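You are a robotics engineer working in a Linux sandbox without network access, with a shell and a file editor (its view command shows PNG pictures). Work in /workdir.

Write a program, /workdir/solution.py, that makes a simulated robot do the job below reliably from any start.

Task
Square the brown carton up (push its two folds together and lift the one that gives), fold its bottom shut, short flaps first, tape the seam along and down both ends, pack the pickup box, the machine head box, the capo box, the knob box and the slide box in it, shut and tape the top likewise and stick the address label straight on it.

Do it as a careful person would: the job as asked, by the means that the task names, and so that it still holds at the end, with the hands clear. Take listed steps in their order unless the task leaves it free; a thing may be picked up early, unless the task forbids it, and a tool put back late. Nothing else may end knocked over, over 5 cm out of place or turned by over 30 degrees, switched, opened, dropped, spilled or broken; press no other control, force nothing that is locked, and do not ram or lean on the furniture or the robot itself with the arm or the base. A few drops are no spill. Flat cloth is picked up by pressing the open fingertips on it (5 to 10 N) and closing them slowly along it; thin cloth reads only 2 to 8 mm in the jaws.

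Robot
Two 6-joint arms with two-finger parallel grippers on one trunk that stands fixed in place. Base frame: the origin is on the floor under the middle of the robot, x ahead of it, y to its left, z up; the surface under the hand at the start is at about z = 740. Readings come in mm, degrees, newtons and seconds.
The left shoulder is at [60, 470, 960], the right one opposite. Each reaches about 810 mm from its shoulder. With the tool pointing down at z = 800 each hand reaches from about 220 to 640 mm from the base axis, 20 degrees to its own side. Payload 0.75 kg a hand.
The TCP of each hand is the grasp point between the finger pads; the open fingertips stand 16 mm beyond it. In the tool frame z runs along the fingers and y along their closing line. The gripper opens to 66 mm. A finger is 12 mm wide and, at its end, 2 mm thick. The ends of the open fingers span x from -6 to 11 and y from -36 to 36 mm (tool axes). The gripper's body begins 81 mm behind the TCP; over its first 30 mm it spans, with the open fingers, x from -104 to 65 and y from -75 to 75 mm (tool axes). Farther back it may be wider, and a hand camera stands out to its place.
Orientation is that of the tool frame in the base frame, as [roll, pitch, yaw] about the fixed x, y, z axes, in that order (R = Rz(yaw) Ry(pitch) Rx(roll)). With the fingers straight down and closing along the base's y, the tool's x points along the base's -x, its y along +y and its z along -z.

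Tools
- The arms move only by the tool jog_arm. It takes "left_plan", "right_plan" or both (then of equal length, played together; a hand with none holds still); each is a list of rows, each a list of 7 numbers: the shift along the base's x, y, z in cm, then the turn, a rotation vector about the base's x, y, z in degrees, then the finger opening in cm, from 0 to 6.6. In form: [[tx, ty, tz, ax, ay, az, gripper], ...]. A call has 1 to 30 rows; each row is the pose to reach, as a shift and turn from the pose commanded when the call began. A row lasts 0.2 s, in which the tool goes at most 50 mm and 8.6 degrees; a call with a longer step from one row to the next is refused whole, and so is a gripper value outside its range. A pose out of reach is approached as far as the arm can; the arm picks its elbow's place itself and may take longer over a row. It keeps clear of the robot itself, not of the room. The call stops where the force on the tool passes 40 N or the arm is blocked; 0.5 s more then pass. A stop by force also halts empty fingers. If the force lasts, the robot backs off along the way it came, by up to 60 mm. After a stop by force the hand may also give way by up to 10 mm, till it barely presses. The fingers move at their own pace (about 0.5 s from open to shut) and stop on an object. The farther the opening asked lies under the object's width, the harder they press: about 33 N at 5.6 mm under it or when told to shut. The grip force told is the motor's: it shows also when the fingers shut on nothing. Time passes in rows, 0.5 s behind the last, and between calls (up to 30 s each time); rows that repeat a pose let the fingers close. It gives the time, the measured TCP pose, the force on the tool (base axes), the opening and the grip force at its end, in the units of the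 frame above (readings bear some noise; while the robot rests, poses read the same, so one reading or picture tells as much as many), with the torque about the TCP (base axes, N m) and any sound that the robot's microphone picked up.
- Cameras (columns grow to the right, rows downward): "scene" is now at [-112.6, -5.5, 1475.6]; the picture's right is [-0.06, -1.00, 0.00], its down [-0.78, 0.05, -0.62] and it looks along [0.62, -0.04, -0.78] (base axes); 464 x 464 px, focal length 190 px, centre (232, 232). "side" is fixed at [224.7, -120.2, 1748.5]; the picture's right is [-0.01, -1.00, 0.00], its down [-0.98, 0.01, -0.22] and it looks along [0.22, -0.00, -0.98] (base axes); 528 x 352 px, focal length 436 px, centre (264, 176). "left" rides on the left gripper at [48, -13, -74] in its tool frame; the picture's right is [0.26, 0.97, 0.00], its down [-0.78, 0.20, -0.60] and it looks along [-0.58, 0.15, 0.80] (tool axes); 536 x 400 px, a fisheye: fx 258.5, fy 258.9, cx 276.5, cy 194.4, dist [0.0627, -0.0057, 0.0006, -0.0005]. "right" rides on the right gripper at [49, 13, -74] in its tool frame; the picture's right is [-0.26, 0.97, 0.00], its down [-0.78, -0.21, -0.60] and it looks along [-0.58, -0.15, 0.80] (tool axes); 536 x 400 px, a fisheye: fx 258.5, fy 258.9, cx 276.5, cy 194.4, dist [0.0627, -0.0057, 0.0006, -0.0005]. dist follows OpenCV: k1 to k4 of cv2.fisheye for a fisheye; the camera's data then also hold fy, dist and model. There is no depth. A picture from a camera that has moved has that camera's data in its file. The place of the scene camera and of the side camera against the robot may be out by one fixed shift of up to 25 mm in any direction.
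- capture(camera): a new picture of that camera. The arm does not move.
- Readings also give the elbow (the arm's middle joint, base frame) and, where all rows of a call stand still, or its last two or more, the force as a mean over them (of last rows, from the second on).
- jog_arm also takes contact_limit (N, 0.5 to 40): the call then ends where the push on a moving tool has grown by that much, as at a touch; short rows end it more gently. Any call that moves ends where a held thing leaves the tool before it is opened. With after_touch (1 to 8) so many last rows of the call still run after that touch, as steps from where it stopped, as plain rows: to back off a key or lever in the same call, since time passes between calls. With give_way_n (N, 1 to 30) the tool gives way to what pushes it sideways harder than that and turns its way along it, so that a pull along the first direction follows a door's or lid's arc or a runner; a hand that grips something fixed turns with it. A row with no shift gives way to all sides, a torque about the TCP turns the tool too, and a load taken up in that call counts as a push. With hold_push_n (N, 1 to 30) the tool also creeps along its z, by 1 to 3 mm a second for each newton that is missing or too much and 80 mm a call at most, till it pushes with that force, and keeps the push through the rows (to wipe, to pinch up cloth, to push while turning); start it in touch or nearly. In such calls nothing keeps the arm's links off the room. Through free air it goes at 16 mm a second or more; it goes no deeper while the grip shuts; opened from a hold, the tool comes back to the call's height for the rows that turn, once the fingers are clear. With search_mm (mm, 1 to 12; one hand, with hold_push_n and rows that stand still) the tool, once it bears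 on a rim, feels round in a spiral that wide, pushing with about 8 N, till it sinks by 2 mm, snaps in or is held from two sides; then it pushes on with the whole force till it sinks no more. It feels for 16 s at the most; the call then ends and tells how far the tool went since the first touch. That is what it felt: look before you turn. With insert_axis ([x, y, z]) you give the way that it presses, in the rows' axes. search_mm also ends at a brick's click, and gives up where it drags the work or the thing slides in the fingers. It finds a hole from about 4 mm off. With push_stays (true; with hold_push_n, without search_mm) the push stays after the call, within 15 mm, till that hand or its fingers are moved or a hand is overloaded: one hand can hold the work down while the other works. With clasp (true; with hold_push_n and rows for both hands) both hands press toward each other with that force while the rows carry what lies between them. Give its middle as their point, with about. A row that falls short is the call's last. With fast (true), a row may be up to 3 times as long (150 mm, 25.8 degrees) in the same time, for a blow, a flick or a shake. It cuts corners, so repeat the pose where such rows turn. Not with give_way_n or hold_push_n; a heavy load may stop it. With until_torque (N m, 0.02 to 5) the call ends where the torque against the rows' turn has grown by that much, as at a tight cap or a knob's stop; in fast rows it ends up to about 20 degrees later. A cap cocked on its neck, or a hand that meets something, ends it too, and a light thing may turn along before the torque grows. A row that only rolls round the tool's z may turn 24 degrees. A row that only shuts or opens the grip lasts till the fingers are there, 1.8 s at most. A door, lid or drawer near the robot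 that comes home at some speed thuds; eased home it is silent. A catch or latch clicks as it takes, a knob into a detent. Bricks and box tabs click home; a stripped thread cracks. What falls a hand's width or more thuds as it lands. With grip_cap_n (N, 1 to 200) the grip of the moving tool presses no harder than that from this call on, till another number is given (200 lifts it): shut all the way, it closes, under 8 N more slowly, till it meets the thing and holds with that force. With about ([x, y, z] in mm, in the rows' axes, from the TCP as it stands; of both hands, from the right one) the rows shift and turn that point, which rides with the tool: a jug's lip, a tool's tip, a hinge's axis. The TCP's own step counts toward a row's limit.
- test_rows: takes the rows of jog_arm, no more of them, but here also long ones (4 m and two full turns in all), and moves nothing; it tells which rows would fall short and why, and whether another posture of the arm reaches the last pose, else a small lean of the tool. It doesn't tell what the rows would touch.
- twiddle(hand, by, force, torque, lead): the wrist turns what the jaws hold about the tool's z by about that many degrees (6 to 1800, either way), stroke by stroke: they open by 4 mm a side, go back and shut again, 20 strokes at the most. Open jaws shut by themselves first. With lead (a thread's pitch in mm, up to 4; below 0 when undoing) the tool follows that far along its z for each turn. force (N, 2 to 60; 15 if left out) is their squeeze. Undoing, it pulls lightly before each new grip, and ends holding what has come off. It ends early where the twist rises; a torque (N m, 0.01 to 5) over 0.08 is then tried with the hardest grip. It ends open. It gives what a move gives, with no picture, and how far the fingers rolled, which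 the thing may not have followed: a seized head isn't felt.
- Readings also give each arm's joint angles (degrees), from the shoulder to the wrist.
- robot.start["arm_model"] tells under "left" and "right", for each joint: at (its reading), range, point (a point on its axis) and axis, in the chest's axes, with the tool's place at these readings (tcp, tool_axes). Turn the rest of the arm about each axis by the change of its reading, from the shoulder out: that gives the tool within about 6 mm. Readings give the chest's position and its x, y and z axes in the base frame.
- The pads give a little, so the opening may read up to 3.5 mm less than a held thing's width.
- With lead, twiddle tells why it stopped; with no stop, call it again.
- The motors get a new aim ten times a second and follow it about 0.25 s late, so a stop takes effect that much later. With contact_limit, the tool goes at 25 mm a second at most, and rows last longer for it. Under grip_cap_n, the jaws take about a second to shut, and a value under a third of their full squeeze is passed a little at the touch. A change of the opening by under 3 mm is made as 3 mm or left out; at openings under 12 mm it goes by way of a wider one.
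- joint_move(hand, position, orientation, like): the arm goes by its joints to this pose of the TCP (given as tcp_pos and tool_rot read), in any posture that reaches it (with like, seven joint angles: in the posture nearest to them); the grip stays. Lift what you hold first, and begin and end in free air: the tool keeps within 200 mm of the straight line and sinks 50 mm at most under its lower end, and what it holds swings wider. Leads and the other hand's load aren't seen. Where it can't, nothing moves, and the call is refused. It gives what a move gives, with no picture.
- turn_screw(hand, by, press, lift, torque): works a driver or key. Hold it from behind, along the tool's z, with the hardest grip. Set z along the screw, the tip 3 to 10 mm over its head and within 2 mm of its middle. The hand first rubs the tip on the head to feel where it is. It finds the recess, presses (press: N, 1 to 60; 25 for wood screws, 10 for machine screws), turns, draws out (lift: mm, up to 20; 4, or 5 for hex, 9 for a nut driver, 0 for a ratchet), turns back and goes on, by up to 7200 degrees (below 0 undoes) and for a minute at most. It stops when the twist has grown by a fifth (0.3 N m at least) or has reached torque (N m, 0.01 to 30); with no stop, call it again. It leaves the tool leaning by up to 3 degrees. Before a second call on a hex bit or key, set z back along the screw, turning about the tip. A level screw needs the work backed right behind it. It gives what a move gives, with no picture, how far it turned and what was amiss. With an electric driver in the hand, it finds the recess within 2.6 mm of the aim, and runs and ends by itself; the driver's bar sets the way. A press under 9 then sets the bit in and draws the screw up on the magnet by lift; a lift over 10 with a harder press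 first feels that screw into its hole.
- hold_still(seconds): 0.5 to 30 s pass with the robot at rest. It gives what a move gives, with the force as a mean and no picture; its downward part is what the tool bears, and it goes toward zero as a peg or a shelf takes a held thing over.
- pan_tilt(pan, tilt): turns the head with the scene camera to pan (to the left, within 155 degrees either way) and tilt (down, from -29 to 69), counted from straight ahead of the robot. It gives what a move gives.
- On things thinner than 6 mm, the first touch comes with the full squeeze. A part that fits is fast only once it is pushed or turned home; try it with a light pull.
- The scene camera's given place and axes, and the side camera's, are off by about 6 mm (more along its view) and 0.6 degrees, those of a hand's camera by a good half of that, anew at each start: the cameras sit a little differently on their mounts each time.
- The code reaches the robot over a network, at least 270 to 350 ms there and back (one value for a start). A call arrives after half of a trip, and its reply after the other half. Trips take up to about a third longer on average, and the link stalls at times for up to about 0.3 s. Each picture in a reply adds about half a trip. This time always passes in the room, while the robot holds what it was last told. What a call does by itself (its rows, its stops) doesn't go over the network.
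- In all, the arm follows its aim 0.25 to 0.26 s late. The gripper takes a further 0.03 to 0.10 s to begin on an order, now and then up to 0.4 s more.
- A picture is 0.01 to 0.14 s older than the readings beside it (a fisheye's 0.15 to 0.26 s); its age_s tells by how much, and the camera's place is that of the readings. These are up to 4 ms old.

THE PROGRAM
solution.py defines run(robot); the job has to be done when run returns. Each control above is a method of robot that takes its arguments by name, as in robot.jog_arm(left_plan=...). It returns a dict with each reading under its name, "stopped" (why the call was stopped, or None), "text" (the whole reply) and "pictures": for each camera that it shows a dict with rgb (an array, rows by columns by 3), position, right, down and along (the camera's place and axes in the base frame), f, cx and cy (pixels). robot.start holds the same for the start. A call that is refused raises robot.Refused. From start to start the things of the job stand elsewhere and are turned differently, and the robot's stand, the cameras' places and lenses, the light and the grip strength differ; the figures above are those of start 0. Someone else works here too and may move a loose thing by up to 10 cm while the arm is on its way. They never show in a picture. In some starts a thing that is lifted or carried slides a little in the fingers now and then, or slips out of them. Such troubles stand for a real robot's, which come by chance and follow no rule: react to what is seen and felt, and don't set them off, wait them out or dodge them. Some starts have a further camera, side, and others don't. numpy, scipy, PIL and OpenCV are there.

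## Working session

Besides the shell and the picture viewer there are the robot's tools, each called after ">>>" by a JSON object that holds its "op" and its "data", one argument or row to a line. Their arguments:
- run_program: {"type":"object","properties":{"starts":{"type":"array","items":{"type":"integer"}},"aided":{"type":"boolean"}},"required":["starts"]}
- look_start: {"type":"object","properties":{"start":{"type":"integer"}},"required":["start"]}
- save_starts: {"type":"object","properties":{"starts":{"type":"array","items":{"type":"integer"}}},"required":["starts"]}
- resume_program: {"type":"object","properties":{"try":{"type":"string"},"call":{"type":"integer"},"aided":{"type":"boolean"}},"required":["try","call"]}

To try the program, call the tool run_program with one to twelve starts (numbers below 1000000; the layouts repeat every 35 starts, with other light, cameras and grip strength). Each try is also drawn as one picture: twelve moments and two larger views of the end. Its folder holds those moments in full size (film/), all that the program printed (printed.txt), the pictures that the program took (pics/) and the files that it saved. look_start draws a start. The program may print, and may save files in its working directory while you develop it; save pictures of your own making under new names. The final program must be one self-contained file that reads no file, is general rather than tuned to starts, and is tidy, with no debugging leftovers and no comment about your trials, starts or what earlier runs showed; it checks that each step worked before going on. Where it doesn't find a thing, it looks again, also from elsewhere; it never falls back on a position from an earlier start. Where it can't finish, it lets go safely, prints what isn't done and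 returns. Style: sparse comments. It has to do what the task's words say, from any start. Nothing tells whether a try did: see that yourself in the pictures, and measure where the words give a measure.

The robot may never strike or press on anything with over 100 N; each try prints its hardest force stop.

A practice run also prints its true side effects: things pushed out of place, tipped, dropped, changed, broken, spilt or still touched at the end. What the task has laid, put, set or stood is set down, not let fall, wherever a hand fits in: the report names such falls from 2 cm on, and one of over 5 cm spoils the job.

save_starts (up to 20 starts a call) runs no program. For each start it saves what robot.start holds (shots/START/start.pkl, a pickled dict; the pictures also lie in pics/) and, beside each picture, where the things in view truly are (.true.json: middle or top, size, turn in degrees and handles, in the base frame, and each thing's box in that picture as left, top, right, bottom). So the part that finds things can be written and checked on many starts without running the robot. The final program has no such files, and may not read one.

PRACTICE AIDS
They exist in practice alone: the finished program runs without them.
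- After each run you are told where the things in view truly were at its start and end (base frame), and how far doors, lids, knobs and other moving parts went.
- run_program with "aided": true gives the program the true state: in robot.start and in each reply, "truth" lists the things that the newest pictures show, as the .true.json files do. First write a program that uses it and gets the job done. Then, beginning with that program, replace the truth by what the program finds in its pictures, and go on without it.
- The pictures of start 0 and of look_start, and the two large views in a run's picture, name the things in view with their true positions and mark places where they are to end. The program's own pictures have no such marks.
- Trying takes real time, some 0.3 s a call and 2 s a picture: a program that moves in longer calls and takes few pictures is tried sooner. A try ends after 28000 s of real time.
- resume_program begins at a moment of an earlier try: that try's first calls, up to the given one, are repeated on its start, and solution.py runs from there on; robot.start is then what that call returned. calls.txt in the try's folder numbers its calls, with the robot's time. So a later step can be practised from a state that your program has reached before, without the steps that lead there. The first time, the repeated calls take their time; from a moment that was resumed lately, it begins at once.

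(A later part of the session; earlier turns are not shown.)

```bash
cd /workdir; cat dev/job.py
```

```text
# ---------------------------------------------------------------- the job

GUN_BALLS = np.array([(*ROLL, 62), (*ROLLER, 30), (90, -30, 0, 35), (-130, -18, 0, 20)], float)
ON_SIDE = Pose((0, HIGH / 2 - 64, WIDE + 2))
STACKS = (("machine head box", "capo box", "knob box"), ("pickup box", "slide box"))


class Job:
    def __init__(self, robot):
        self.rig = Rig(robot)
        self.left, self.right = self.rig.arms
        self.room, self.eyes = self.rig.room, Eyes(self.rig)
        self.hold = self.first_hold = self.gun_home = self.sticker = self.work = self.lying = self.flat = None
        self.packed, self.claims = {}, {}

    @property
    def carton(self):
        return self.eyes.carton

    def steps(self):
        return [("find the things", self.eyes.survey), ("make room", self.make_room), ("square the carton up", self.square),
                ("stand it bottom up", self.upend), ("fold the bottom shut", self.fold_shut), ("tape the bottom", self.tape),
                ("turn it on its side", self.turn_on_side), ("stand it upright", self.upend), ("spread the flaps", self.spread),
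                ("pack the boxes", self.pack), ("fold the top shut", self.fold_shut), ("tape the top", self.tape),
                ("stick the label on", self.label)]

    def do(self, step):
        self.retry(lambda _: step() or True, 3, "a move keeps failing")

    def let_go(self):
        """Set down what the hands hold, and take them away."""
        failures = (Trouble, self.rig.robot.Refused)
        with suppress(*failures):
            self.retry(self.return_gun, 2, "the tape gun isn't put back")
        for arm in self.rig.arms:
            with suppress(*failures):
                if arm.load:
                    self.rig.move({arm: arm.aim - EZ * (arm.aim.p[2] - TABLE - 15)}, step=5, contact_limit=10)
            arm.bear()
            self.rig.fingers(arm, max(30, min(66, arm.width + 20)))
        with suppress(*failures):
            self.draw_back()
            self.eyes.stand_back()

    # -- small means

    def retry(self, action, times, failure):
        """Repeat an action till it tells that its aim is reached."""
        for attempt in range(times):
            try:
                if action(attempt):
                    return
            except Mishap as mishap:
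                print("trying again:", mishap)
                log('MISHAP', mishap)
                self.draw_back()
        raise Trouble(failure)

    def draw_back(self):
        for arm in self.rig.arms:
            back, up = -arm.aim.R[:, 2] * 35, EZ * 65
            for shifts in ((back, back + up), (back + up,), (up,), (back,)):
                way = [arm.aim + shift for shift in shifts]
                if arm.aim.p[2] < 1020 and arm.follow(dense([arm.aim, *way])):
                    with suppress(Mishap):
                        self.rig.move({arm: way}, step=12)
                    break

    def together(self, ways, **options):
        """Both hands through their legs at once, whatever the legs' lengths."""
        count = max(map(len, ways.values()))
        self.rig.move({arm: [way[min(k, len(way) - 1)] for k in range(count)] for arm, way in ways.items()}, **options)

    def feel(self, poses, push):
        """Go down from some poses till each hand bears with some force on what lies there. Gives the further shifts."""
        idle, shifts = {arm: arm.force[2] for arm in poses}, {arm: np.zeros(3) for arm in poses}
        for _ in range(4 if DRY else 8):
            lacking = {arm: push - (arm.force[2] - idle[arm]) for arm in poses if arm.force[2] - idle[arm] < push - 2}
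            if not lacking:
                break
            for arm in lacking:
                shifts[arm] = shifts[arm] - EZ * np.clip(lacking[arm] / 2.5, 2, 4)
            self.rig.move({arm: poses[arm] + shifts[arm] for arm in lacking})
        return shifts

    def bear_on(self, arm, deepest, push):
        """Go on toward a pose in steps, till the hand bears down with some force."""
        for pose in dense([arm.aim, deepest], 4)[1:]:
            if arm.force[2] < push:
                self.rig.move({arm: pose})

    def heard(self):
        return re.findall(r"rip|snap", " ".join(self.rig.sounds))

    # -- the small boxes

    def outline(self, pose, size, ends=0.0, sides=0.0):
        """Points all over a box's top, with margins."""
        return pose @ np.array([(x * (size[0] / 2 + ends), y * (size[1] / 2 + sides), size[2] / 2 - 8)
                                for x in np.linspace(-1, 1, 5) for y in np.linspace(-1, 1, 4)])

    def spots(self, name, centre, claimed=False):
        """Free places for a box on the table, the nearest to a point first."""
        size, free = self.eyes.sizes[name], self.eyes.free & ~np.asarray(claimed)
        blocks = [block for other, block in self.room.items() if other not in ("table", "stand", name)]
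        fingers = [(box, V(36, self.eyes.sizes[other][1] + 44, 80)) for other, box in self.eyes.boxes.items() if other != name]
        gaps, clear = gauge(blocks), gauge(blocks + fingers)
        grid = GRID[::3, ::3][ndimage.binary_erosion(free, iterations=5)[::3, ::3]] + EZ * (TABLE + size[2] / 2)
        grid = grid[(clear(dots(grid)) > size[1] / 2) & (grid[:, 0] < 620)]
        for point in sorted(grid, key=lambda p: np.linalg.norm(p[:2] - centre)):
            for spot in (place(*point, yaw) for yaw in range(0, 360, 30)):
                outline = self.outline(spot, size, 6, 6)
                if (charted(free, outline[None]).all() and clear(dots(outline)).min() > 3
                        and gaps(dots(self.outline(spot, size, -20, 20))).min() > 3):
                    yield spot

    def reachable(self, arm, tool, name, limit=28, ignore=(), height=85):
        return bool(arm.postures(tool)) and self.rig.rate(arm, [tool + EZ * height, tool], ("table", name, *ignore))[0] < limit

    def pickable(self, name, arm, box=None, limit=28, packing=False):
        """The holds by which an arm can take a box, those with room for the fingers first."""
        box, size = box or self.eyes.boxes[name], self.eyes.sizes[name]
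        gaps = self.room.gauge(("table", name))
        rooms = [(gaps(finger_balls(box @ hold, min(66, size[1] + 24))).min(), hold) for hold in box_holds(size, packing)]
        for room, hold in sorted(rooms, key=lambda pair: pair[0] < 3):
            if room > -4 and self.reachable(arm, box @ hold, name, limit):
                yield hold

    def pick(self, name, arm, hold):
        """Grip a box. False where it lies otherwise than was thought."""
        size, box, rig = self.eyes.sizes[name], self.eyes.boxes[name], self.rig
        rig.begin(arm, [[[box @ hold + EZ * 85, box @ hold]]], min(66, size[1] + 24), ("table", name))
        for height, slack in ((32, 25), (0, 7)):
            rig.settle(arm)
            seen = self.eyes.look_at_box(name, arm)
            if seen is None or max(seen.gap(box)) > slack or np.any(self.eyes.sizes[name] != size):
                self.draw_back()
                return False
            box = seen
            rig.move({arm: box @ hold + EZ * height}, step=16 if height else 8)
        if DRY: globals()["HELD"] = size[1]
        if not size[1] - 7 < rig.fingers(arm, 0) < size[1] + 6:
            rig.fingers(arm, 66)
            raise Mishap(f"the {name} isn't gripped")
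        note(self, 'gripped ' + name, arm)
        del self.room[name]
        middle = hold.inv() @ (V(-1, 0, 1)[:, None] * EX * (size[0] - size[1]) / 2)
        arm.bear(0.1, np.column_stack([middle, [size[1] * 0.65] * 3]))
        return True

    def set_down(self, name, arm, hold, goal, ignore=()):
        rig, tool = self.rig, goal() @ hold
        above = 968 - tool.p[2] if ignore else 70
        rig.begin(arm, [[[tool + EZ * above, tool + EZ * 20]]], None, ("table", *BOXES, *ignore))
        rig.settle(arm)
        hold = self.eyes.box_in_hand(name, arm, hold)
        tool = goal(arm) @ hold
        rig.move({arm: [tool + EZ * above, tool + EZ * 22]}, step=12)
        rig.settle(arm)
        note(self, 'over', arm)
        rig.move({arm: tool - EZ * 2}, step=5)
        note(self, 'down', arm)
        if arm.now.p[2] > tool.p[2] + 14:
            raise Mishap(f"the {name} doesn't go down")
        self.eyes.put_box(name, arm.now @ hold.inv())
        arm.bear()
        rig.fingers(arm, min(66, self.eyes.sizes[name][1] + 16))
        with suppress(Mishap):
            rig.move({arm: tool + EZ * above}, step=15)

    def carry(self, name, arm, hold, goal, ignore=()):
        """Take a box and set it down where goal() tells, or else back where it was. Tells whether it got there."""
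        if not self.pick(name, arm, hold):
            return False
        size, origin = self.eyes.sizes[name], self.eyes.boxes[name]
        for attempt in range(5):
            try:
                self.rig.move({arm: arm.aim + EZ * max(0, (845 if attempt == 0 else 968) - arm.aim.p[2])}, step=16)
                self.set_down(name, arm, hold, *((goal, ignore) if attempt < 3 else (lambda *_: origin,)))
                return attempt < 3
            except Mishap as mishap:
                print("trying again:", mishap)
                log('CARRY', mishap, arm.width)
                if self.rig.fingers(arm, 0) < size[1] - 9:
                    arm.bear()
                    self.eyes.put_box(name, arm.now @ hold.inv())
                    raise Mishap(f"the {name} has slipped out") from None
        raise Trouble(f"the {name} can't be set down")

    def relocate(self, name, centre, claimed=False, suits=None):
        """Move a box to a free place on the table with whichever arm can."""
        suits = suits or (lambda spot: any(self.pickable(name, self.left, spot, 16)))
        for arm in self.rig.arms:
            holds = list(islice(self.pickable(name, arm), 6))
            for spot in islice(self.spots(name, centre, claimed), 400) if holds else ():
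                hold = next((hold for hold in holds if self.reachable(arm, spot @ hold, name, 22)), None)
                if hold and suits(spot):
                    log('relocate', name, arm.name, self.eyes.boxes[name].p, spot.p, spot.yaw)
                    self.eyes.stand_back(self.rig.other(arm))
                    self.carry(name, arm, hold, lambda *_: spot)
                    return True
        return False

    def rake(self, name):
        """Draw a box nearer that neither hand can take, clear of the other boxes if that can be done."""
        box, size, rig, ignore = self.eyes.boxes[name], self.eyes.sizes[name], self.rig, ("table", name)
        for shoved, swerve, hook, arm in product(((), BOXES), (0, 30, -30, 55, -55), (True, False), rig.arms):
            out = Rz(swerve) @ unit((box.p - arm.shoulder) * V(1, 1, 0))
            ahead = self.outline(box - out * 55, size)
            if self.room.gauge((*ignore, *shoved))(dots(ahead)).min() < 0 or not charted(self.eyes.top, ahead[None] - EX * 25).all():
                continue
            plan = rig.choose(arm, rake_plans(arm, box, size, hook, out), ignore)[1]
            if plan:
                log('rake', name, arm.name, swerve, hook, len(shoved))
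                self.eyes.stand_back(rig.other(arm))
                rig.begin(arm, [plan], 66, ignore)
                seen = self.eyes.look_at_box(name, arm)
                if seen and seen.gap(box)[0] < 12:
                    near, down, pull, leave = rig.begin(arm, rake_plans(arm, seen, size, hook, out), 0, ignore)
                    rig.move({arm: near[1]})
                    rig.settle(arm)
                    rig.move({arm: down[0] + EZ * (0 if hook else 12)}, step=6)
                    deeper = np.zeros(3) if hook else self.feel({arm: arm.aim}, 9)[arm] + EZ * 12
                    note(self, 'raking', arm)
                    rig.move({arm: [pull[0] + deeper] + leave}, step=6)
                    self.eyes.put_box(name, seen - out * 48)
                return True
        return False

    def clear(self, views=None):
        """Bring the boxes off the parts of the table that are claimed, and within the left hand's reach."""
        claimed = np.any(list(self.claims.values()), axis=0)
        covered = lambda name: charted(claimed, self.outline(self.eyes.boxes[name], self.eyes.sizes[name])[None]).sum()

        def step(attempt):
            self.eyes.look_at_boxes(None if attempt else views)
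            far = [name for name in self.eyes.boxes if "flat" in self.claims and not any(self.pickable(name, self.left))]
            names = sorted((name for name in self.eyes.boxes if covered(name) or name in far), key=covered)
            log('in the way', names, [(n, self.eyes.boxes[n].p, round(self.eyes.boxes[n].yaw)) for n in far])
            return not (any(self.relocate(name, V(380, 260), claimed) for name in names)
                        or any(self.relocate(name, V(300, 20)) for name in far)
                        or any(self.rake(name) for name in far))
        self.retry(step, 24, "the boxes are in the carton's way")

    # -- making room

    def site(self, name, spots, sweep, tasks):
        """Claim the best of some places for a stage of the work. The places come as (cost, pose);
        sweep(pose) gives the points that the carton passes, tasks(pose) what the arms are to do."""
        ignore = ("table", "carton", *BOXES)
        gaps, best = self.room.gauge(ignore + ("stand",)), (np.inf, None, None)
        for cost, spot in sorted(spots, key=lambda pair: pair[0]):
            if cost >= best[0]:
                break
            shapes = [dots(sweep(spot))]
            gap = gaps(shapes[0]).min()
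            cost += max(0, 30 - gap) + 5 * max(0, 14 - gap)
            for arm, plans in tasks(spot):
                if cost < best[0]:
                    more, _, path = self.rig.choose(arm, plans, ignore)
                    cost += more
                    shapes += [np.vstack([arm.balls(q) for q in path])] if path else []
            best = min(best, (cost, spot, shapes), key=lambda b: b[0])
        if best[1] is None:
            raise Trouble("there is no room to work on the carton")
        log('site', name, round(best[0]), best[1].p, round(best[1].yaw), round(gaps(best[2][0]).min()))
        ring = np.array([Rz(a) @ EX for a in range(0, 360, 30)])
        low = [balls[balls[:, 2] - balls[:, 3] < TABLE + 52] for balls in best[2]]
        self.claims[name] = np.any([patch((balls[:, None, :3] + ring * (balls[:, None, 3:] + 20)).reshape(-1, 3))
                                    for balls in low if len(balls)], axis=0)
        return best[1]

    def lay_out(self):
        """Choose where the carton is to stand, to lie on its side and to be opened."""
        left, right, now = self.left, self.right, self.carton.frame

        def standing(spot):
            low, high = spot + EZ * UPRIGHT, spot + EZ * BOTTOM_UP
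            yield from ((left, short_flap_plans(rim)) for rim in (low, high))
            yield from ((left, near_flap_plans(low, -18)), (left, span_plans(low)), (left, steady_plans(low)))
< truncated lines 283-501 >
...ans(arm, carton.frame, max(angle, -4)), 0, ("carton",))
                    for arm, angle in zip(rig.arms, carton.flaps[:1:-1])}
            rig.settle(*rig.arms)
            for k in range(3):
                rig.move({arm: legs[arm][k] for arm in legs}, step=8)
                note(self, f'spread{k}', *rig.arms)
            self.eyes.expect(flaps=(0, 0, -18, -18))
        self.retry(step, 5, "the flaps don't stay open")

    def fold_shut(self):
        def step(_):
            carton = self.find_carton()
            if carton.flaps[2:].min() > 40:
                return True
            if carton.flaps[2] < 30:
                self.fold_short_and_near()
            self.fold_far()
        self.retry(step, 6, "the flaps don't stay folded")

    def fold_short_and_near(self):
        rig, left, right, carton = self.rig, self.left, self.right, self.carton
        first = rig.begin(left, short_flap_plans(carton.frame), 66, ("carton",))
        second = rig.begin(right, wedge_plans(carton.frame), 66, ("carton",))
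        rig.settle(left, right)
        if carton.flaps[0] > 25:
            rig.move({left: [first[1][1] + EZ * 50] + first[1][2:]}, step=8)
            rig.move({right: second[0][1:] + second[1]}, step=8)
        else:
            rig.move({left: first[0][1:] + first[1], right: second[0][1:] + second[1]}, step=8)
        note(self, 'short flaps', left, right)
        rig.move({right: second[2]}, step=5)
        note(self, 'wedge', left, right)
        rig.move({left: first[2]}, step=12)
        self.eyes.expect(flaps=(90, 90, *carton.flaps[2:]))
        rig.begin(left, near_flap_plans(carton.frame, carton.flaps[2]), 66, ("carton",))
        carton = self.eyes.look_at_carton()
        if carton.flaps[:2].min() < 72:
            raise Mishap("a short flap has sprung up")

    def fold_far(self):
        rig, left, right = self.rig, self.left, self.right
        near, fold, leave = rig.begin(left, near_flap_plans(self.carton.frame, self.carton.flaps[2]), 66, ("carton",))
        rig.move({left: near[1:] + fold}, step=8)
        note(self, 'near flap', left, right)
        rig.move({right: right.aim + V(0, 0, max(0, self.carton.frame.p[2] + 112 - right.aim.p[2]))}, step=12)
        self.eyes.expect(flaps=(90, 90, 90, self.carton.flaps[3]))
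        carton = self.eyes.look_at_carton()
        near, fold, back = rig.begin(right, far_flap_plans(carton.frame, carton.flaps[3]), 0, ("carton",))
        rig.move({right: near[1:] + fold}, step=6)
        note(self, 'far flap', left, right)
        rig.move({right: back}, step=12)
        rig.move({left: leave}, step=8)
        self.eyes.expect(flaps=(90, 90, 50, 50))

    # -- taping

    def fetch_gun(self):
        rig, arm, gun = self.rig, self.right, self.eyes.look_at_gun()
        plans = inside(gun.inv(), [rig.begin(arm, gun_plans(gun), 55, ("gun", "table"))])
        for slack in (25, 7):
            rig.settle(arm)
            if max(self.eyes.look_at_gun().gap(gun)) > slack:
                raise Mishap("the tape gun has moved")
            gun = self.eyes.gun
            near, grip, lift = inside(gun, plans)[0]
            rig.move({arm: near[1] if slack > 10 else grip}, step=10)
        if not 15 < rig.fingers(arm, 0) < 45 and not DRY:
            rig.fingers(arm, 55)
            raise Mishap("the tape gun isn't gripped")
        note(self, 'gun gripped', arm)
        del self.room["gun"], self.room["gun handle"]
        gun = gun.turned(EZ * (heading(grip[0].R[:, 2]) - gun.yaw), arm.now.p)
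        self.first_hold, self.gun_home = gun.inv() @ arm.now, self.gun_home or gun
        self.carry_gun(self.first_hold)
        rig.move({arm: lift}, step=10, swing=4)
        note(self, 'hoisted', arm)

    def carry_gun(self, hold):
        """Take note of how the gun lies in the hand. False where it has turned far from how it was gripped."""
        self.hold = hold
        self.right.bear(0.5, np.column_stack([hold.inv() @ GUN_BALLS[:, :3], GUN_BALLS[:, 3]]))
        return hold.gap(self.first_hold)[1] < 16

    def has_gun(self):
        if self.hold and self.right.width < 10 and not DRY:
            self.eyes.put_gun(place(*(self.right.now @ self.hold.inv()).p[:2], self.gun_home.p[2], self.gun_home.yaw))
            self.right.bear()
            self.hold = None
            self.eyes.stand_back()
        return self.hold is not None

    def return_gun(self, _=0):
        rig, arm = self.rig, self.right
        if self.gun_home is None:
            return True
        if not self.has_gun():
            self.fetch_gun()

        def plans():
            # A gun that hangs askew turns back in the fingers as the table takes it.
            last = self.hold if self.carry_gun(self.hold) else self.first_hold
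            return [[[pose @ self.hold.toward(last, k / 5) for k, pose in enumerate(way[::-1])]] for way in hoists(self.gun_home)]
        rig.begin(arm, plans(), None, ("table",))
        self.hold = self.eyes.gun_in_hand(arm, self.hold)
        down, = rig.begin(arm, plans(), None, ("table",))
        rig.settle(arm)
        rig.move({arm: down[1:]}, step=10, swing=4)
        rig.move({arm: down[-1] - EZ * 7}, step=4)
        note(self, 'gun down', arm)
        arm.bear()
        self.eyes.put_gun(self.gun_home)
        self.hold = self.gun_home = None
        rig.fingers(arm, 55)
        with suppress(Mishap):
            rig.move({arm: arm.aim + EZ * 63})
        return True

    def tape(self):
        def step(attempt):
            if attempt:
                self.fold_shut()
            try:
                self.retry(self.start_tape, 4, "the tape doesn't take")
                self.run_tape()
            except Trouble as trouble:
                print("trying again:", trouble)
                log('MISHAP', trouble)
                self.draw_back()
            self.retry(self.return_gun, 4, "the tape gun isn't put back")
            self.eyes.stand_back()
            along, down_ends = self.eyes.seam_taped()
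            if along and not down_ends and attempt >= 2:
                print("not made sure: the tape down the ends")
            return along and (down_ends or attempt >= 2)
        self.retry(step, 5, "the seam isn't taped")

    def tape_way(self):
        plans = tape_plans(self.carton.frame, self.hold)
        for k, plan in enumerate(plans):
            if self.rig.rate(self.right, sum(plan, []), ("carton",), lenient=True)[0] < 60:
                log('tape way', k, round(self.rig.rate(self.right, sum(plan, []), ("carton",), lenient=True)[0]))
                return plan
        return plans[-1]

    def start_tape(self, attempt):
        """With the flaps held down, press the tape's end on the carton's wall and draw it up to the rim."""
        rig, left, right, eyes = self.rig, self.left, self.right, self.eyes
        if not self.has_gun():
            self.fetch_gun()
        for _ in range(3):
            rig.begin(right, [self.tape_way()], None, ("carton",))
            views, hold = eyes.see(), self.hold
            if not self.carry_gun(eyes.gun_in_hand(right, hold, views)) and attempt != 2:
                self.return_gun()
                raise Mishap("the tape gun has turned in the fingers")
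            if max(hold.gap(self.hold)) < 4:
                break
        eyes.look_at_carton(views)
        near, press, _ = rig.begin(left, span_plans(self.carton.frame), 66, ("carton",))
        rig.settle(left)
        rig.move({left: near[1:] + press}, step=8)
        note(self, 'span', left)
        eyes.expect(flaps=(90, 90, 90, 90))
        if eyes.look_at_carton().flaps[2:].min() < 75:
            raise Mishap("the long flaps aren't pressed down")
        near, start = self.tape_way()[:2]
        rig.move({right: near[:2]}, step=15)
        rig.settle(right)
        rig.sounds.clear()
        for harder in (0, 8):
            rig.move({right: near[2:] + [pose - self.carton.frame.R[:, 0] * harder for pose in start]}, step=4)
            note(self, 'tape', right, roller=True)
            if "rip" in self.heard() or DRY:
                return True
        rig.move({right: near[1]}, step=8)
        raise Mishap("no tape comes off the roll")

    def run_tape(self):
        """Once the tape sticks, the gun has to go on to where it cuts it."""
        rig, left, right = self.rig, self.left, self.right

        def roll(poses, step):
            for pose in poses:
                with suppress(Mishap):
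                    rig.move({right: pose}, step=step, swing=step / 2)
                note(self, 'tape', right, roller=True)
        first, *rest = self.tape_way()[2:]
        roll(first, 5)
        try:
            rig.move({left: left.aim + EZ * 70}, step=8)
            ahead = np.vstack([right.balls(q) for q in (right.follow(dense(sum(rest, [right.aim]))) or [right.q])[::3]])
            rig.begin(left, steady_plans(self.carton.frame), 22, ("carton",), ahead)
            self.eyes.look_at_carton()
            _, touch, (firm,), _ = rig.begin(left, steady_plans(self.carton.frame), 22, ("carton",), ahead)
            rig.move({left: touch}, step=6)
            self.bear_on(left, firm, 12)
            note(self, 'steady', left)
        except Mishap as mishap:
            print("going on with the carton not held:", mishap)
            self.eyes.stand_back(left)
        second, wall, off = self.tape_way()[3:]
        roll(second, 5)
        for harder in (0, 7, 14):
            down = [pose + self.carton.frame.R[:, 0] * harder for pose in wall]
            roll(down[1::-1] if harder else down[:1], 5)
            rig.sounds.clear()
            roll(down[1:], 5)
            if "rip" in self.heard() or DRY:
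                break
        roll(off, 8)
        rig.move({left: left.aim + EZ * 78}, step=10)
        self.eyes.stand_back(left)

    # -- packing

    def pack(self):
        self.claims.clear()
        for name in BOXES:
            self.retry(lambda _: self.pack_box(name), 8, f"the {name} isn't packed")

    def pack_box(self, name):
        eyes, arm = self.eyes, self.right
        eyes.look_at_boxes()
        size, side = eyes.sizes[name], int(name in STACKS[1])
        floor = sum(eyes.sizes[other][2] for other in STACKS[side] if other in self.packed)

        def goal(watcher=None, hold=None):
            if watcher:
                eyes.look_at_carton()
            return self.carton.frame @ place((2 * side - 1) * (40 + min(16, size[0] / 2 - 18)), 0,
                                             6 - HIGH + floor + size[2] / 2, end + 180 * (1 - side))

        for hold in self.pickable(name, arm, packing=True):
            end = 0 if hold.p[0] < 0 else 180
            if self.reachable(arm, goal() @ hold, name, ignore=("carton",), height=180):
                self.eyes.stand_back(self.left)
                if self.carry(name, arm, hold, goal, ("carton",)):
                    self.packed[name] = eyes.boxes.pop(name)
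                    del self.room[name]
                    return True
                return False
        # The left hand brings it, or else a box that is in the way, to where the right hand can take it.
        centre = V(295, 5)
        others = sorted(set(eyes.boxes) - {name}, key=lambda other: np.linalg.norm(eyes.boxes[other].p[:2] - centre))
        hand_over = lambda limit: self.relocate(
            name, centre, suits=lambda spot: spot.p[1] < 90 and any(self.pickable(name, arm, spot, limit, True)))
        if not (hand_over(12) or any(self.relocate(other, V(380, 300)) for other in others
                                     if np.linalg.norm(eyes.boxes[other].p[:2] - centre) < 140)
                or hand_over(24) or self.rake(name)):
            raise Trouble(f"the {name} is out of reach")

    # -- the label

    def label(self):
        self.retry(self.peel, 5, "the label isn't taken")
        self.retry(self.lay, 3, "the label isn't laid on")
        self.retry(self.smooth, 3, "the label isn't pressed down")

    def plan_label(self, label):
        """Which hand is to take the label and how, and where the carton must stand for that."""
        rig, ways = self.rig, []
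        for cost, work in sorted(around(self.work, (0, 35), (0, -45, -75), (0, -15)), key=lambda pair: pair[0]):
            self.room["carton"] = Carton(work + EZ * UPRIGHT, True, 90, [90] * 4, True).block()
            for arm in rig.arms:
                spot = label_spot(work + EZ * UPRIGHT, arm)
                base = cost - 3 * arm.side + rig.choose(rig.other(arm), dab_plans(spot, (52, -50)), ("carton",))[0]
                ways += [(base + hold.gap(label_holds()[0])[0] + rig.choose(arm, [peel_plan(label, hold)], ("feeder",))[0]
                          + rig.choose(arm, [lay_plan(spot, hold)], ("carton",))[0], work, arm, hold) for hold in label_holds()]
            if min(way[0] for way in ways) < cost + 40:
                break
        self.eyes.expect()
        return min(ways, key=lambda way: way[0])[1:]

    def peel(self, attempt):
        rig, eyes = self.rig, self.eyes
        self.work, *self.sticker = self.plan_label(eyes.look_at_label())
        arm, hold = self.sticker
        self.find_carton()
        label = eyes.look_at_label()
        rig.begin(arm, [peel_plan(label, hold)], 30, ("feeder",))
        rig.settle(arm)
        near, pinch, peel = rig.begin(arm, [peel_plan(eyes.look_at_label(), hold)], 30, ("feeder",))
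        rig.move({arm: near[1]}, step=10)
        rig.settle(arm)
        rig.move({arm: pinch[0] + eyes.label.R[:, 0] * 2 * attempt}, step=8)
        rig.fingers(arm, 0)
        rig.move({arm: peel}, step=6)
        return not eyes.label_on_feeder()

    def lay(self, _):
        rig, (arm, hold) = self.rig, self.sticker
        other = rig.other(arm)
        rig.begin(arm, [lay_plan(label_spot(self.carton.frame, arm), hold)], None, ("carton",))
        self.eyes.look_at_carton()
        near, lay, leave = lay_plan(label_spot(self.carton.frame, arm), hold)
        rig.move({arm: near[1]})
        rig.settle(arm)
        rig.move({arm: lay}, step=6)
        note(self, 'laid', arm)
        near, dabs, _ = rig.begin(other, dab_plans(label_spot(self.carton.frame, arm), (46, 30, 14, 0)), 0, ("carton",))
        rig.move({other: near[1]})
        rig.settle(other)
        rig.move({other: dabs}, step=7)
        rig.fingers(arm, 14)
        rig.move({arm: leave}, step=5)
        rig.move({other: other.aim + EZ * 25})
        return True

    def smooth(self, attempt):
        rig, arm = self.rig, self.sticker[0]
        other = rig.other(arm)
        self.eyes.stand_back(*[arm, other][:attempt + 1])
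        self.eyes.look_at_carton()
        near, dabs, leave = rig.begin(other, dab_plans(label_spot(self.carton.frame, arm), (-7, -17, -28, -39, -50, 7, 22, 38, 52)), 0, ("carton",))
        rig.move({other: near[1:] + dabs + leave}, step=7)
        self.eyes.stand_back()
        return self.eyes.label_on_carton(label_spot(self.carton.frame, arm))
```

```bash
cd /workdir; sed -n 280,505p dev/job.py
```

```text
            low, high = spot + EZ * UPRIGHT, spot + EZ * BOTTOM_UP
            yield from ((left, short_flap_plans(rim)) for rim in (low, high))
            yield from ((left, near_flap_plans(low, -18)), (left, span_plans(low)), (left, steady_plans(low)))
            yield from ((right, far_flap_plans(low, -18)), (right, wedge_plans(low)))
            yield from ((arm, spread_plans(arm, low, 0)) for arm in (left, right))
        self.work = self.site("standing", around(WORK, (0, -12), (0, -15, -30), (0, -5)),
                              lambda spot: Carton(spot + EZ * UPRIGHT, True, 90, (0, 0, -30, -30), True).sweep([spot, spot]), standing)

        shut = Carton(self.work + EZ * BOTTOM_UP, True, 90, [90] * 4)
        upright, turning = self.work + EZ * UPRIGHT, lambda spot: (shut.frame - EZ * 64, spot @ ON_SIDE, 90)
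        self.lying = self.site(
            "lying", around(place(452, -170, TABLE, -66), (0, -15, -30), (0, -15, -30, -45, -60), (0, 7, 14)),
            lambda spot: np.vstack([shut.sweep(clasp_way(*turning(spot))),
                                    Carton(spot, floored=True).sweep(upend_way(Carton(spot, floored=True), upright))]),
            lambda spot: [(arm, clasp_plans(arm, *turning(spot))) for arm in (left, right)]
            + [(right, upend_plans(Carton(spot, floored=True), upright))])

        corners = cuboid((408, 264, 0))[0] + EX * WIDE
        moved = lambda spot: np.linalg.norm(spot @ corners - now @ corners, axis=1).mean()
        spots = [place(x, y, TABLE, yaw) for x in range(350, 451, 20) for y in range(-310, 21, 15)
                 for yaw in {np.clip(now.yaw, -100, -76), -104, -96, -88, -76}]
        self.flat = self.site(
            "flat", [(0, now)] + [(4 + moved(spot) / 12, spot) for spot in spots],
            lambda spot: np.vstack([self.carton.sweep([now, spot], spot is not now),
                                    Carton(spot).sweep(upend_way(Carton(spot), shut.frame))]),
            lambda spot: [(left, stop_plans(spot)), (right, prise_plans(spot, 44)), (left, crease_plans(spot)),
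                          (right, upend_plans(Carton(spot, skew=86), shut.frame))])

    def make_room(self):
        self.eyes.look_at_carton()
        self.lay_out()
        self.clear()

        def step(attempt):
            now = self.find_carton().frame
            gap, twist = now.gap(self.flat)
            if gap < 12 + 3 * attempt and twist < 5 + attempt:
                return True
            self.drag(now, self.flat, twist > 4 + attempt)
        self.retry(step, 7, "the flat carton doesn't slide")

    def drag(self, start, goal, turning):
        rig, ignore = self.rig, ("table", "carton")
        goal = start.toward(goal, min(1, 35 / max(start.gap(goal)[1], 1)))
        plans = {self.left: drag_plans(self.left, start, goal, (-70, -105)), self.right: drag_plans(self.right, start, goal, (190, 150))}
        if not turning or any(rig.choose(arm, plans[arm], ignore)[1] is None for arm in plans):
            middle = V(WIDE, 0, 0)
            goal = start + (goal @ middle - start @ middle)
            plans = {self.right: drag_plans(self.right, start, goal, [WIDE])}
        legs = {arm: rig.begin(arm, plans[arm], 40, ignore) for arm in plans}
        rig.move({arm: legs[arm][0] for arm in legs}, step=15)
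        deeper = self.feel({arm: legs[arm][0][-1] for arm in legs}, 11)
        note(self, 'drag1', *legs)
        rig.move({arm: [pose + deeper[arm] for pose in legs[arm][1]] for arm in legs}, step=8)
        note(self, 'drag2', *legs)
        rig.move({arm: legs[arm][2] for arm in legs}, step=12)
        self.eyes.expect(frame=goal)

    # -- squaring up

    def square(self):
        def step(attempt):
            skew = self.find_carton(attempt == 4).skew
            if skew > 83.5 - max(0, attempt - 4):
                return True
            self.prise(attempt) if skew < 22 else self.crease()
        self.retry(step, 10, "the carton doesn't square up")

    def set_stop(self, plans, grip):
        """The left hand's stop and the right hand's start, both from a close look."""
        rig, ignore = self.rig, ("table", "carton")
        for first in (True, False):
            frame = self.carton.frame
            stop = rig.begin(self.left, stop_plans(frame), 0, ignore)
            legs = rig.begin(self.right, plans(frame), grip, ignore)
            rig.settle(*rig.arms)
            if first and self.eyes.look_at_carton().frame.gap(frame)[0] < 1.5:
                break
        rig.move({self.left: stop[0][1], self.right: legs[0][1]}, step=12)
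        rig.settle(*rig.arms)
        # Fingers that are pushed along the table jam, so they feel for it and then go just over it.
        down, ahead = stop[1][0], stop[2][0] if grip < 66 else stop[1][1]
        rig.move({self.left: down}, step=4)
        clear = EZ * (np.clip(self.left.now.p[2] - down.p[2], 0, 11) + 3)
        note(self, 'felt', self.left)
        rig.move({self.left: [down + clear, ahead + clear, ahead]}, step=4)
        note(self, 'stop', self.left)
        return stop, legs

    def prise(self, attempt):
        rig, left, right = self.rig, self.left, self.right
        stop, (_, touch, lift, swing, leave) = self.set_stop(lambda frame: prise_plans(frame, 44 + 4 * min(attempt, 3)), 66)
        rig.move({right: touch}, step=4)
        note(self, 'touch', left, right)
        rig.move({right: lift}, step=4)
        note(self, 'lifted', left, right)
        if (right.now.p - right.aim.p) @ self.carton.frame.R[:, 0] < 30:
            self.together({left: stop[2], right: swing}, step=8)
            note(self, 'swung', left, right)
            self.carton.skew = 42.0
        else:
            leave = lift[::-1] + [touch[0] + EZ * 10]
        rig.move({right: leave}, step=10)
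        rig.move({left: [stop[3][0], stop[0][0]], right: [right.aim + EZ * 15, right.aim + EZ * 60]}, step=12)

    def crease(self):
        rig, left, right = self.rig, self.left, self.right
        stop, (_, cradle, (firm,), leave) = self.set_stop(lambda frame: cradle_plans(frame, self.carton.skew), 45)
        rig.move({right: cradle}, step=6)
        note(self, 'arc', left, right)
        self.bear_on(right, firm, 19)
        note(self, 'cradled', left, right)
        rig.move({left: [stop[3][0], stop[3][0] + EZ * 60]}, step=10)
        self.eyes.expect(skew=90)
        rig.begin(left, crease_plans(self.carton.frame), 0, ("carton",))
        rig.settle(left)
        tube = self.eyes.look_at_carton()
        if abs(tube.skew - 90) < 12:
            near, fold, back = rig.begin(left, crease_plans(tube.frame), 0, ("carton",))
            rig.move({left: near + fold}, step=8)
            note(self, 'creased', left, right)
            rig.move({left: back}, step=12)
            self.eyes.expect(skew=86, flaps=(50, 0, 0, 0))
        rig.move({right: leave}, step=5)

    # -- turning it

    def swings(self, carton, goal):
        """Plans to stand the carton up that keep it clear of what stands near."""
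        gaps = self.room.gauge(("table", "stand", "carton"))

        def cost(swerve):
            gap = gaps(dots(carton.sweep(upend_way(carton, goal, swerve), 2))).min()
            return np.linalg.norm(swerve) / 6 + 2 * max(0, 20 - gap)
        for swerve in sorted(map(np.array, product((0, -30), (0, -35, -70, 35), (0, 20))), key=cost):
            plans = upend_plans(carton, goal, swerve)
            if self.rig.choose(self.right, plans, ("carton",), lenient=True)[0] < 40:
                log('swerve', swerve, round(cost(swerve)))
                return plans
        return upend_plans(carton, goal)

    def upend(self):
        rig, arm = self.rig, self.right

        def step(attempt):
            carton = self.find_carton(attempt > 1)
            if carton.standing:
                self.claims.pop("lying" if carton.floored else "flat", None)
                return True
            goal = self.work + EZ * (UPRIGHT if carton.floored else BOTTOM_UP)
            back, (pinch,), carry, (down,), leave = rig.begin(arm, self.swings(carton, goal), 34, ("carton",))
            rig.settle(arm)
            rig.move({arm: pinch}, step=10)
            if not 0.5 < rig.fingers(arm, 0) < 7 and not DRY:
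                rig.fingers(arm, 34)
                rig.move({arm: back})
                return False
            arm.bear(0.1)
            try:
                rig.move({arm: carry}, step=10, swing=4)
                note(self, 'upended', arm)
                rig.move({arm: down - EZ * 2}, step=4)
            finally:
                arm.bear()
                rig.fingers(arm, 34)
                self.eyes.expect(frame=goal, standing=True)
            rig.move({arm: leave}, step=12)
        self.retry(step, 6, "the carton isn't stood on end")

    def clasp(self, start, end, quarter=0):
        rig = self.rig
        legs = {arm: rig.begin(arm, clasp_plans(arm, start, end, quarter), 0, ("carton",)) for arm in rig.arms}
        rig.move({arm: legs[arm][0][1] for arm in legs})
        rig.settle(*rig.arms)
        for k, size in ((1, 6), (2, 10), (3, 4)):
            rig.move({arm: legs[arm][k] for arm in legs}, step=size, swing=4)
            note(self, f'clasp{k}', *rig.arms)
        rig.move({arm: arm.now for arm in legs}, step=4)
        note(self, 'eased', *rig.arms)
        rig.move({arm: [pose + (arm.aim.p - legs[arm][3][0].p) for pose in legs[arm][4]] for arm in legs}, step=8)
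        note(self, 'let go', *rig.arms)

    def find_carton(self, even_tube=False):
        """Look at the carton, and set it back if it has got away from where the hands can work on it."""
        for _ in range(3):
            self.eyes.stand_back()
            views = self.eyes.see()
            carton = self.eyes.look_at_carton(views)
            if self.claims:
                self.clear(views)
            tube = not (carton.standing or carton.floored)
            goal = self.work + EZ * (carton.frame.p[2] - TABLE) if carton.standing else self.flat if tube else self.lying
            gap, twist = carton.frame.gap(goal)
            if gap < 30 and twist < 9 or tube and not even_tube:
                break
            if carton.skew < 65 and tube:
                self.drag(carton.frame, goal, twist > 5)
            else:
                middle = EZ * (-45 if carton.standing else WIDE)
                self.clasp(carton.frame + middle, goal + middle)
                self.eyes.expect(frame=goal)
        return carton

    def turn_on_side(self):
        def step(_):
            carton = self.find_carton()
            if not carton.standing:
                return True
            self.clasp(carton.frame - EZ * 64, self.lying @ ON_SIDE, 90)
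            self.eyes.expect(frame=self.lying, standing=False, flaps=(0, 0, 0, 0), floored=True)
        self.retry(step, 6, "the carton isn't turned over")

    # -- flaps

    def spread(self):
        rig = self.rig

        def step(_):
            carton = self.find_carton()
            if carton.flaps[2:].max() < -8:
                return True
            legs = {arm: rig.begin(arm, spread_plans(arm, carton.frame, max(angle, -4)), 0, ("carton",))
                    for arm, angle in zip(rig.arms, carton.flaps[:1:-1])}
            rig.settle(*rig.arms)
            for k in range(3):
                rig.move({arm: legs[arm][k] for arm in legs}, step=8)
```

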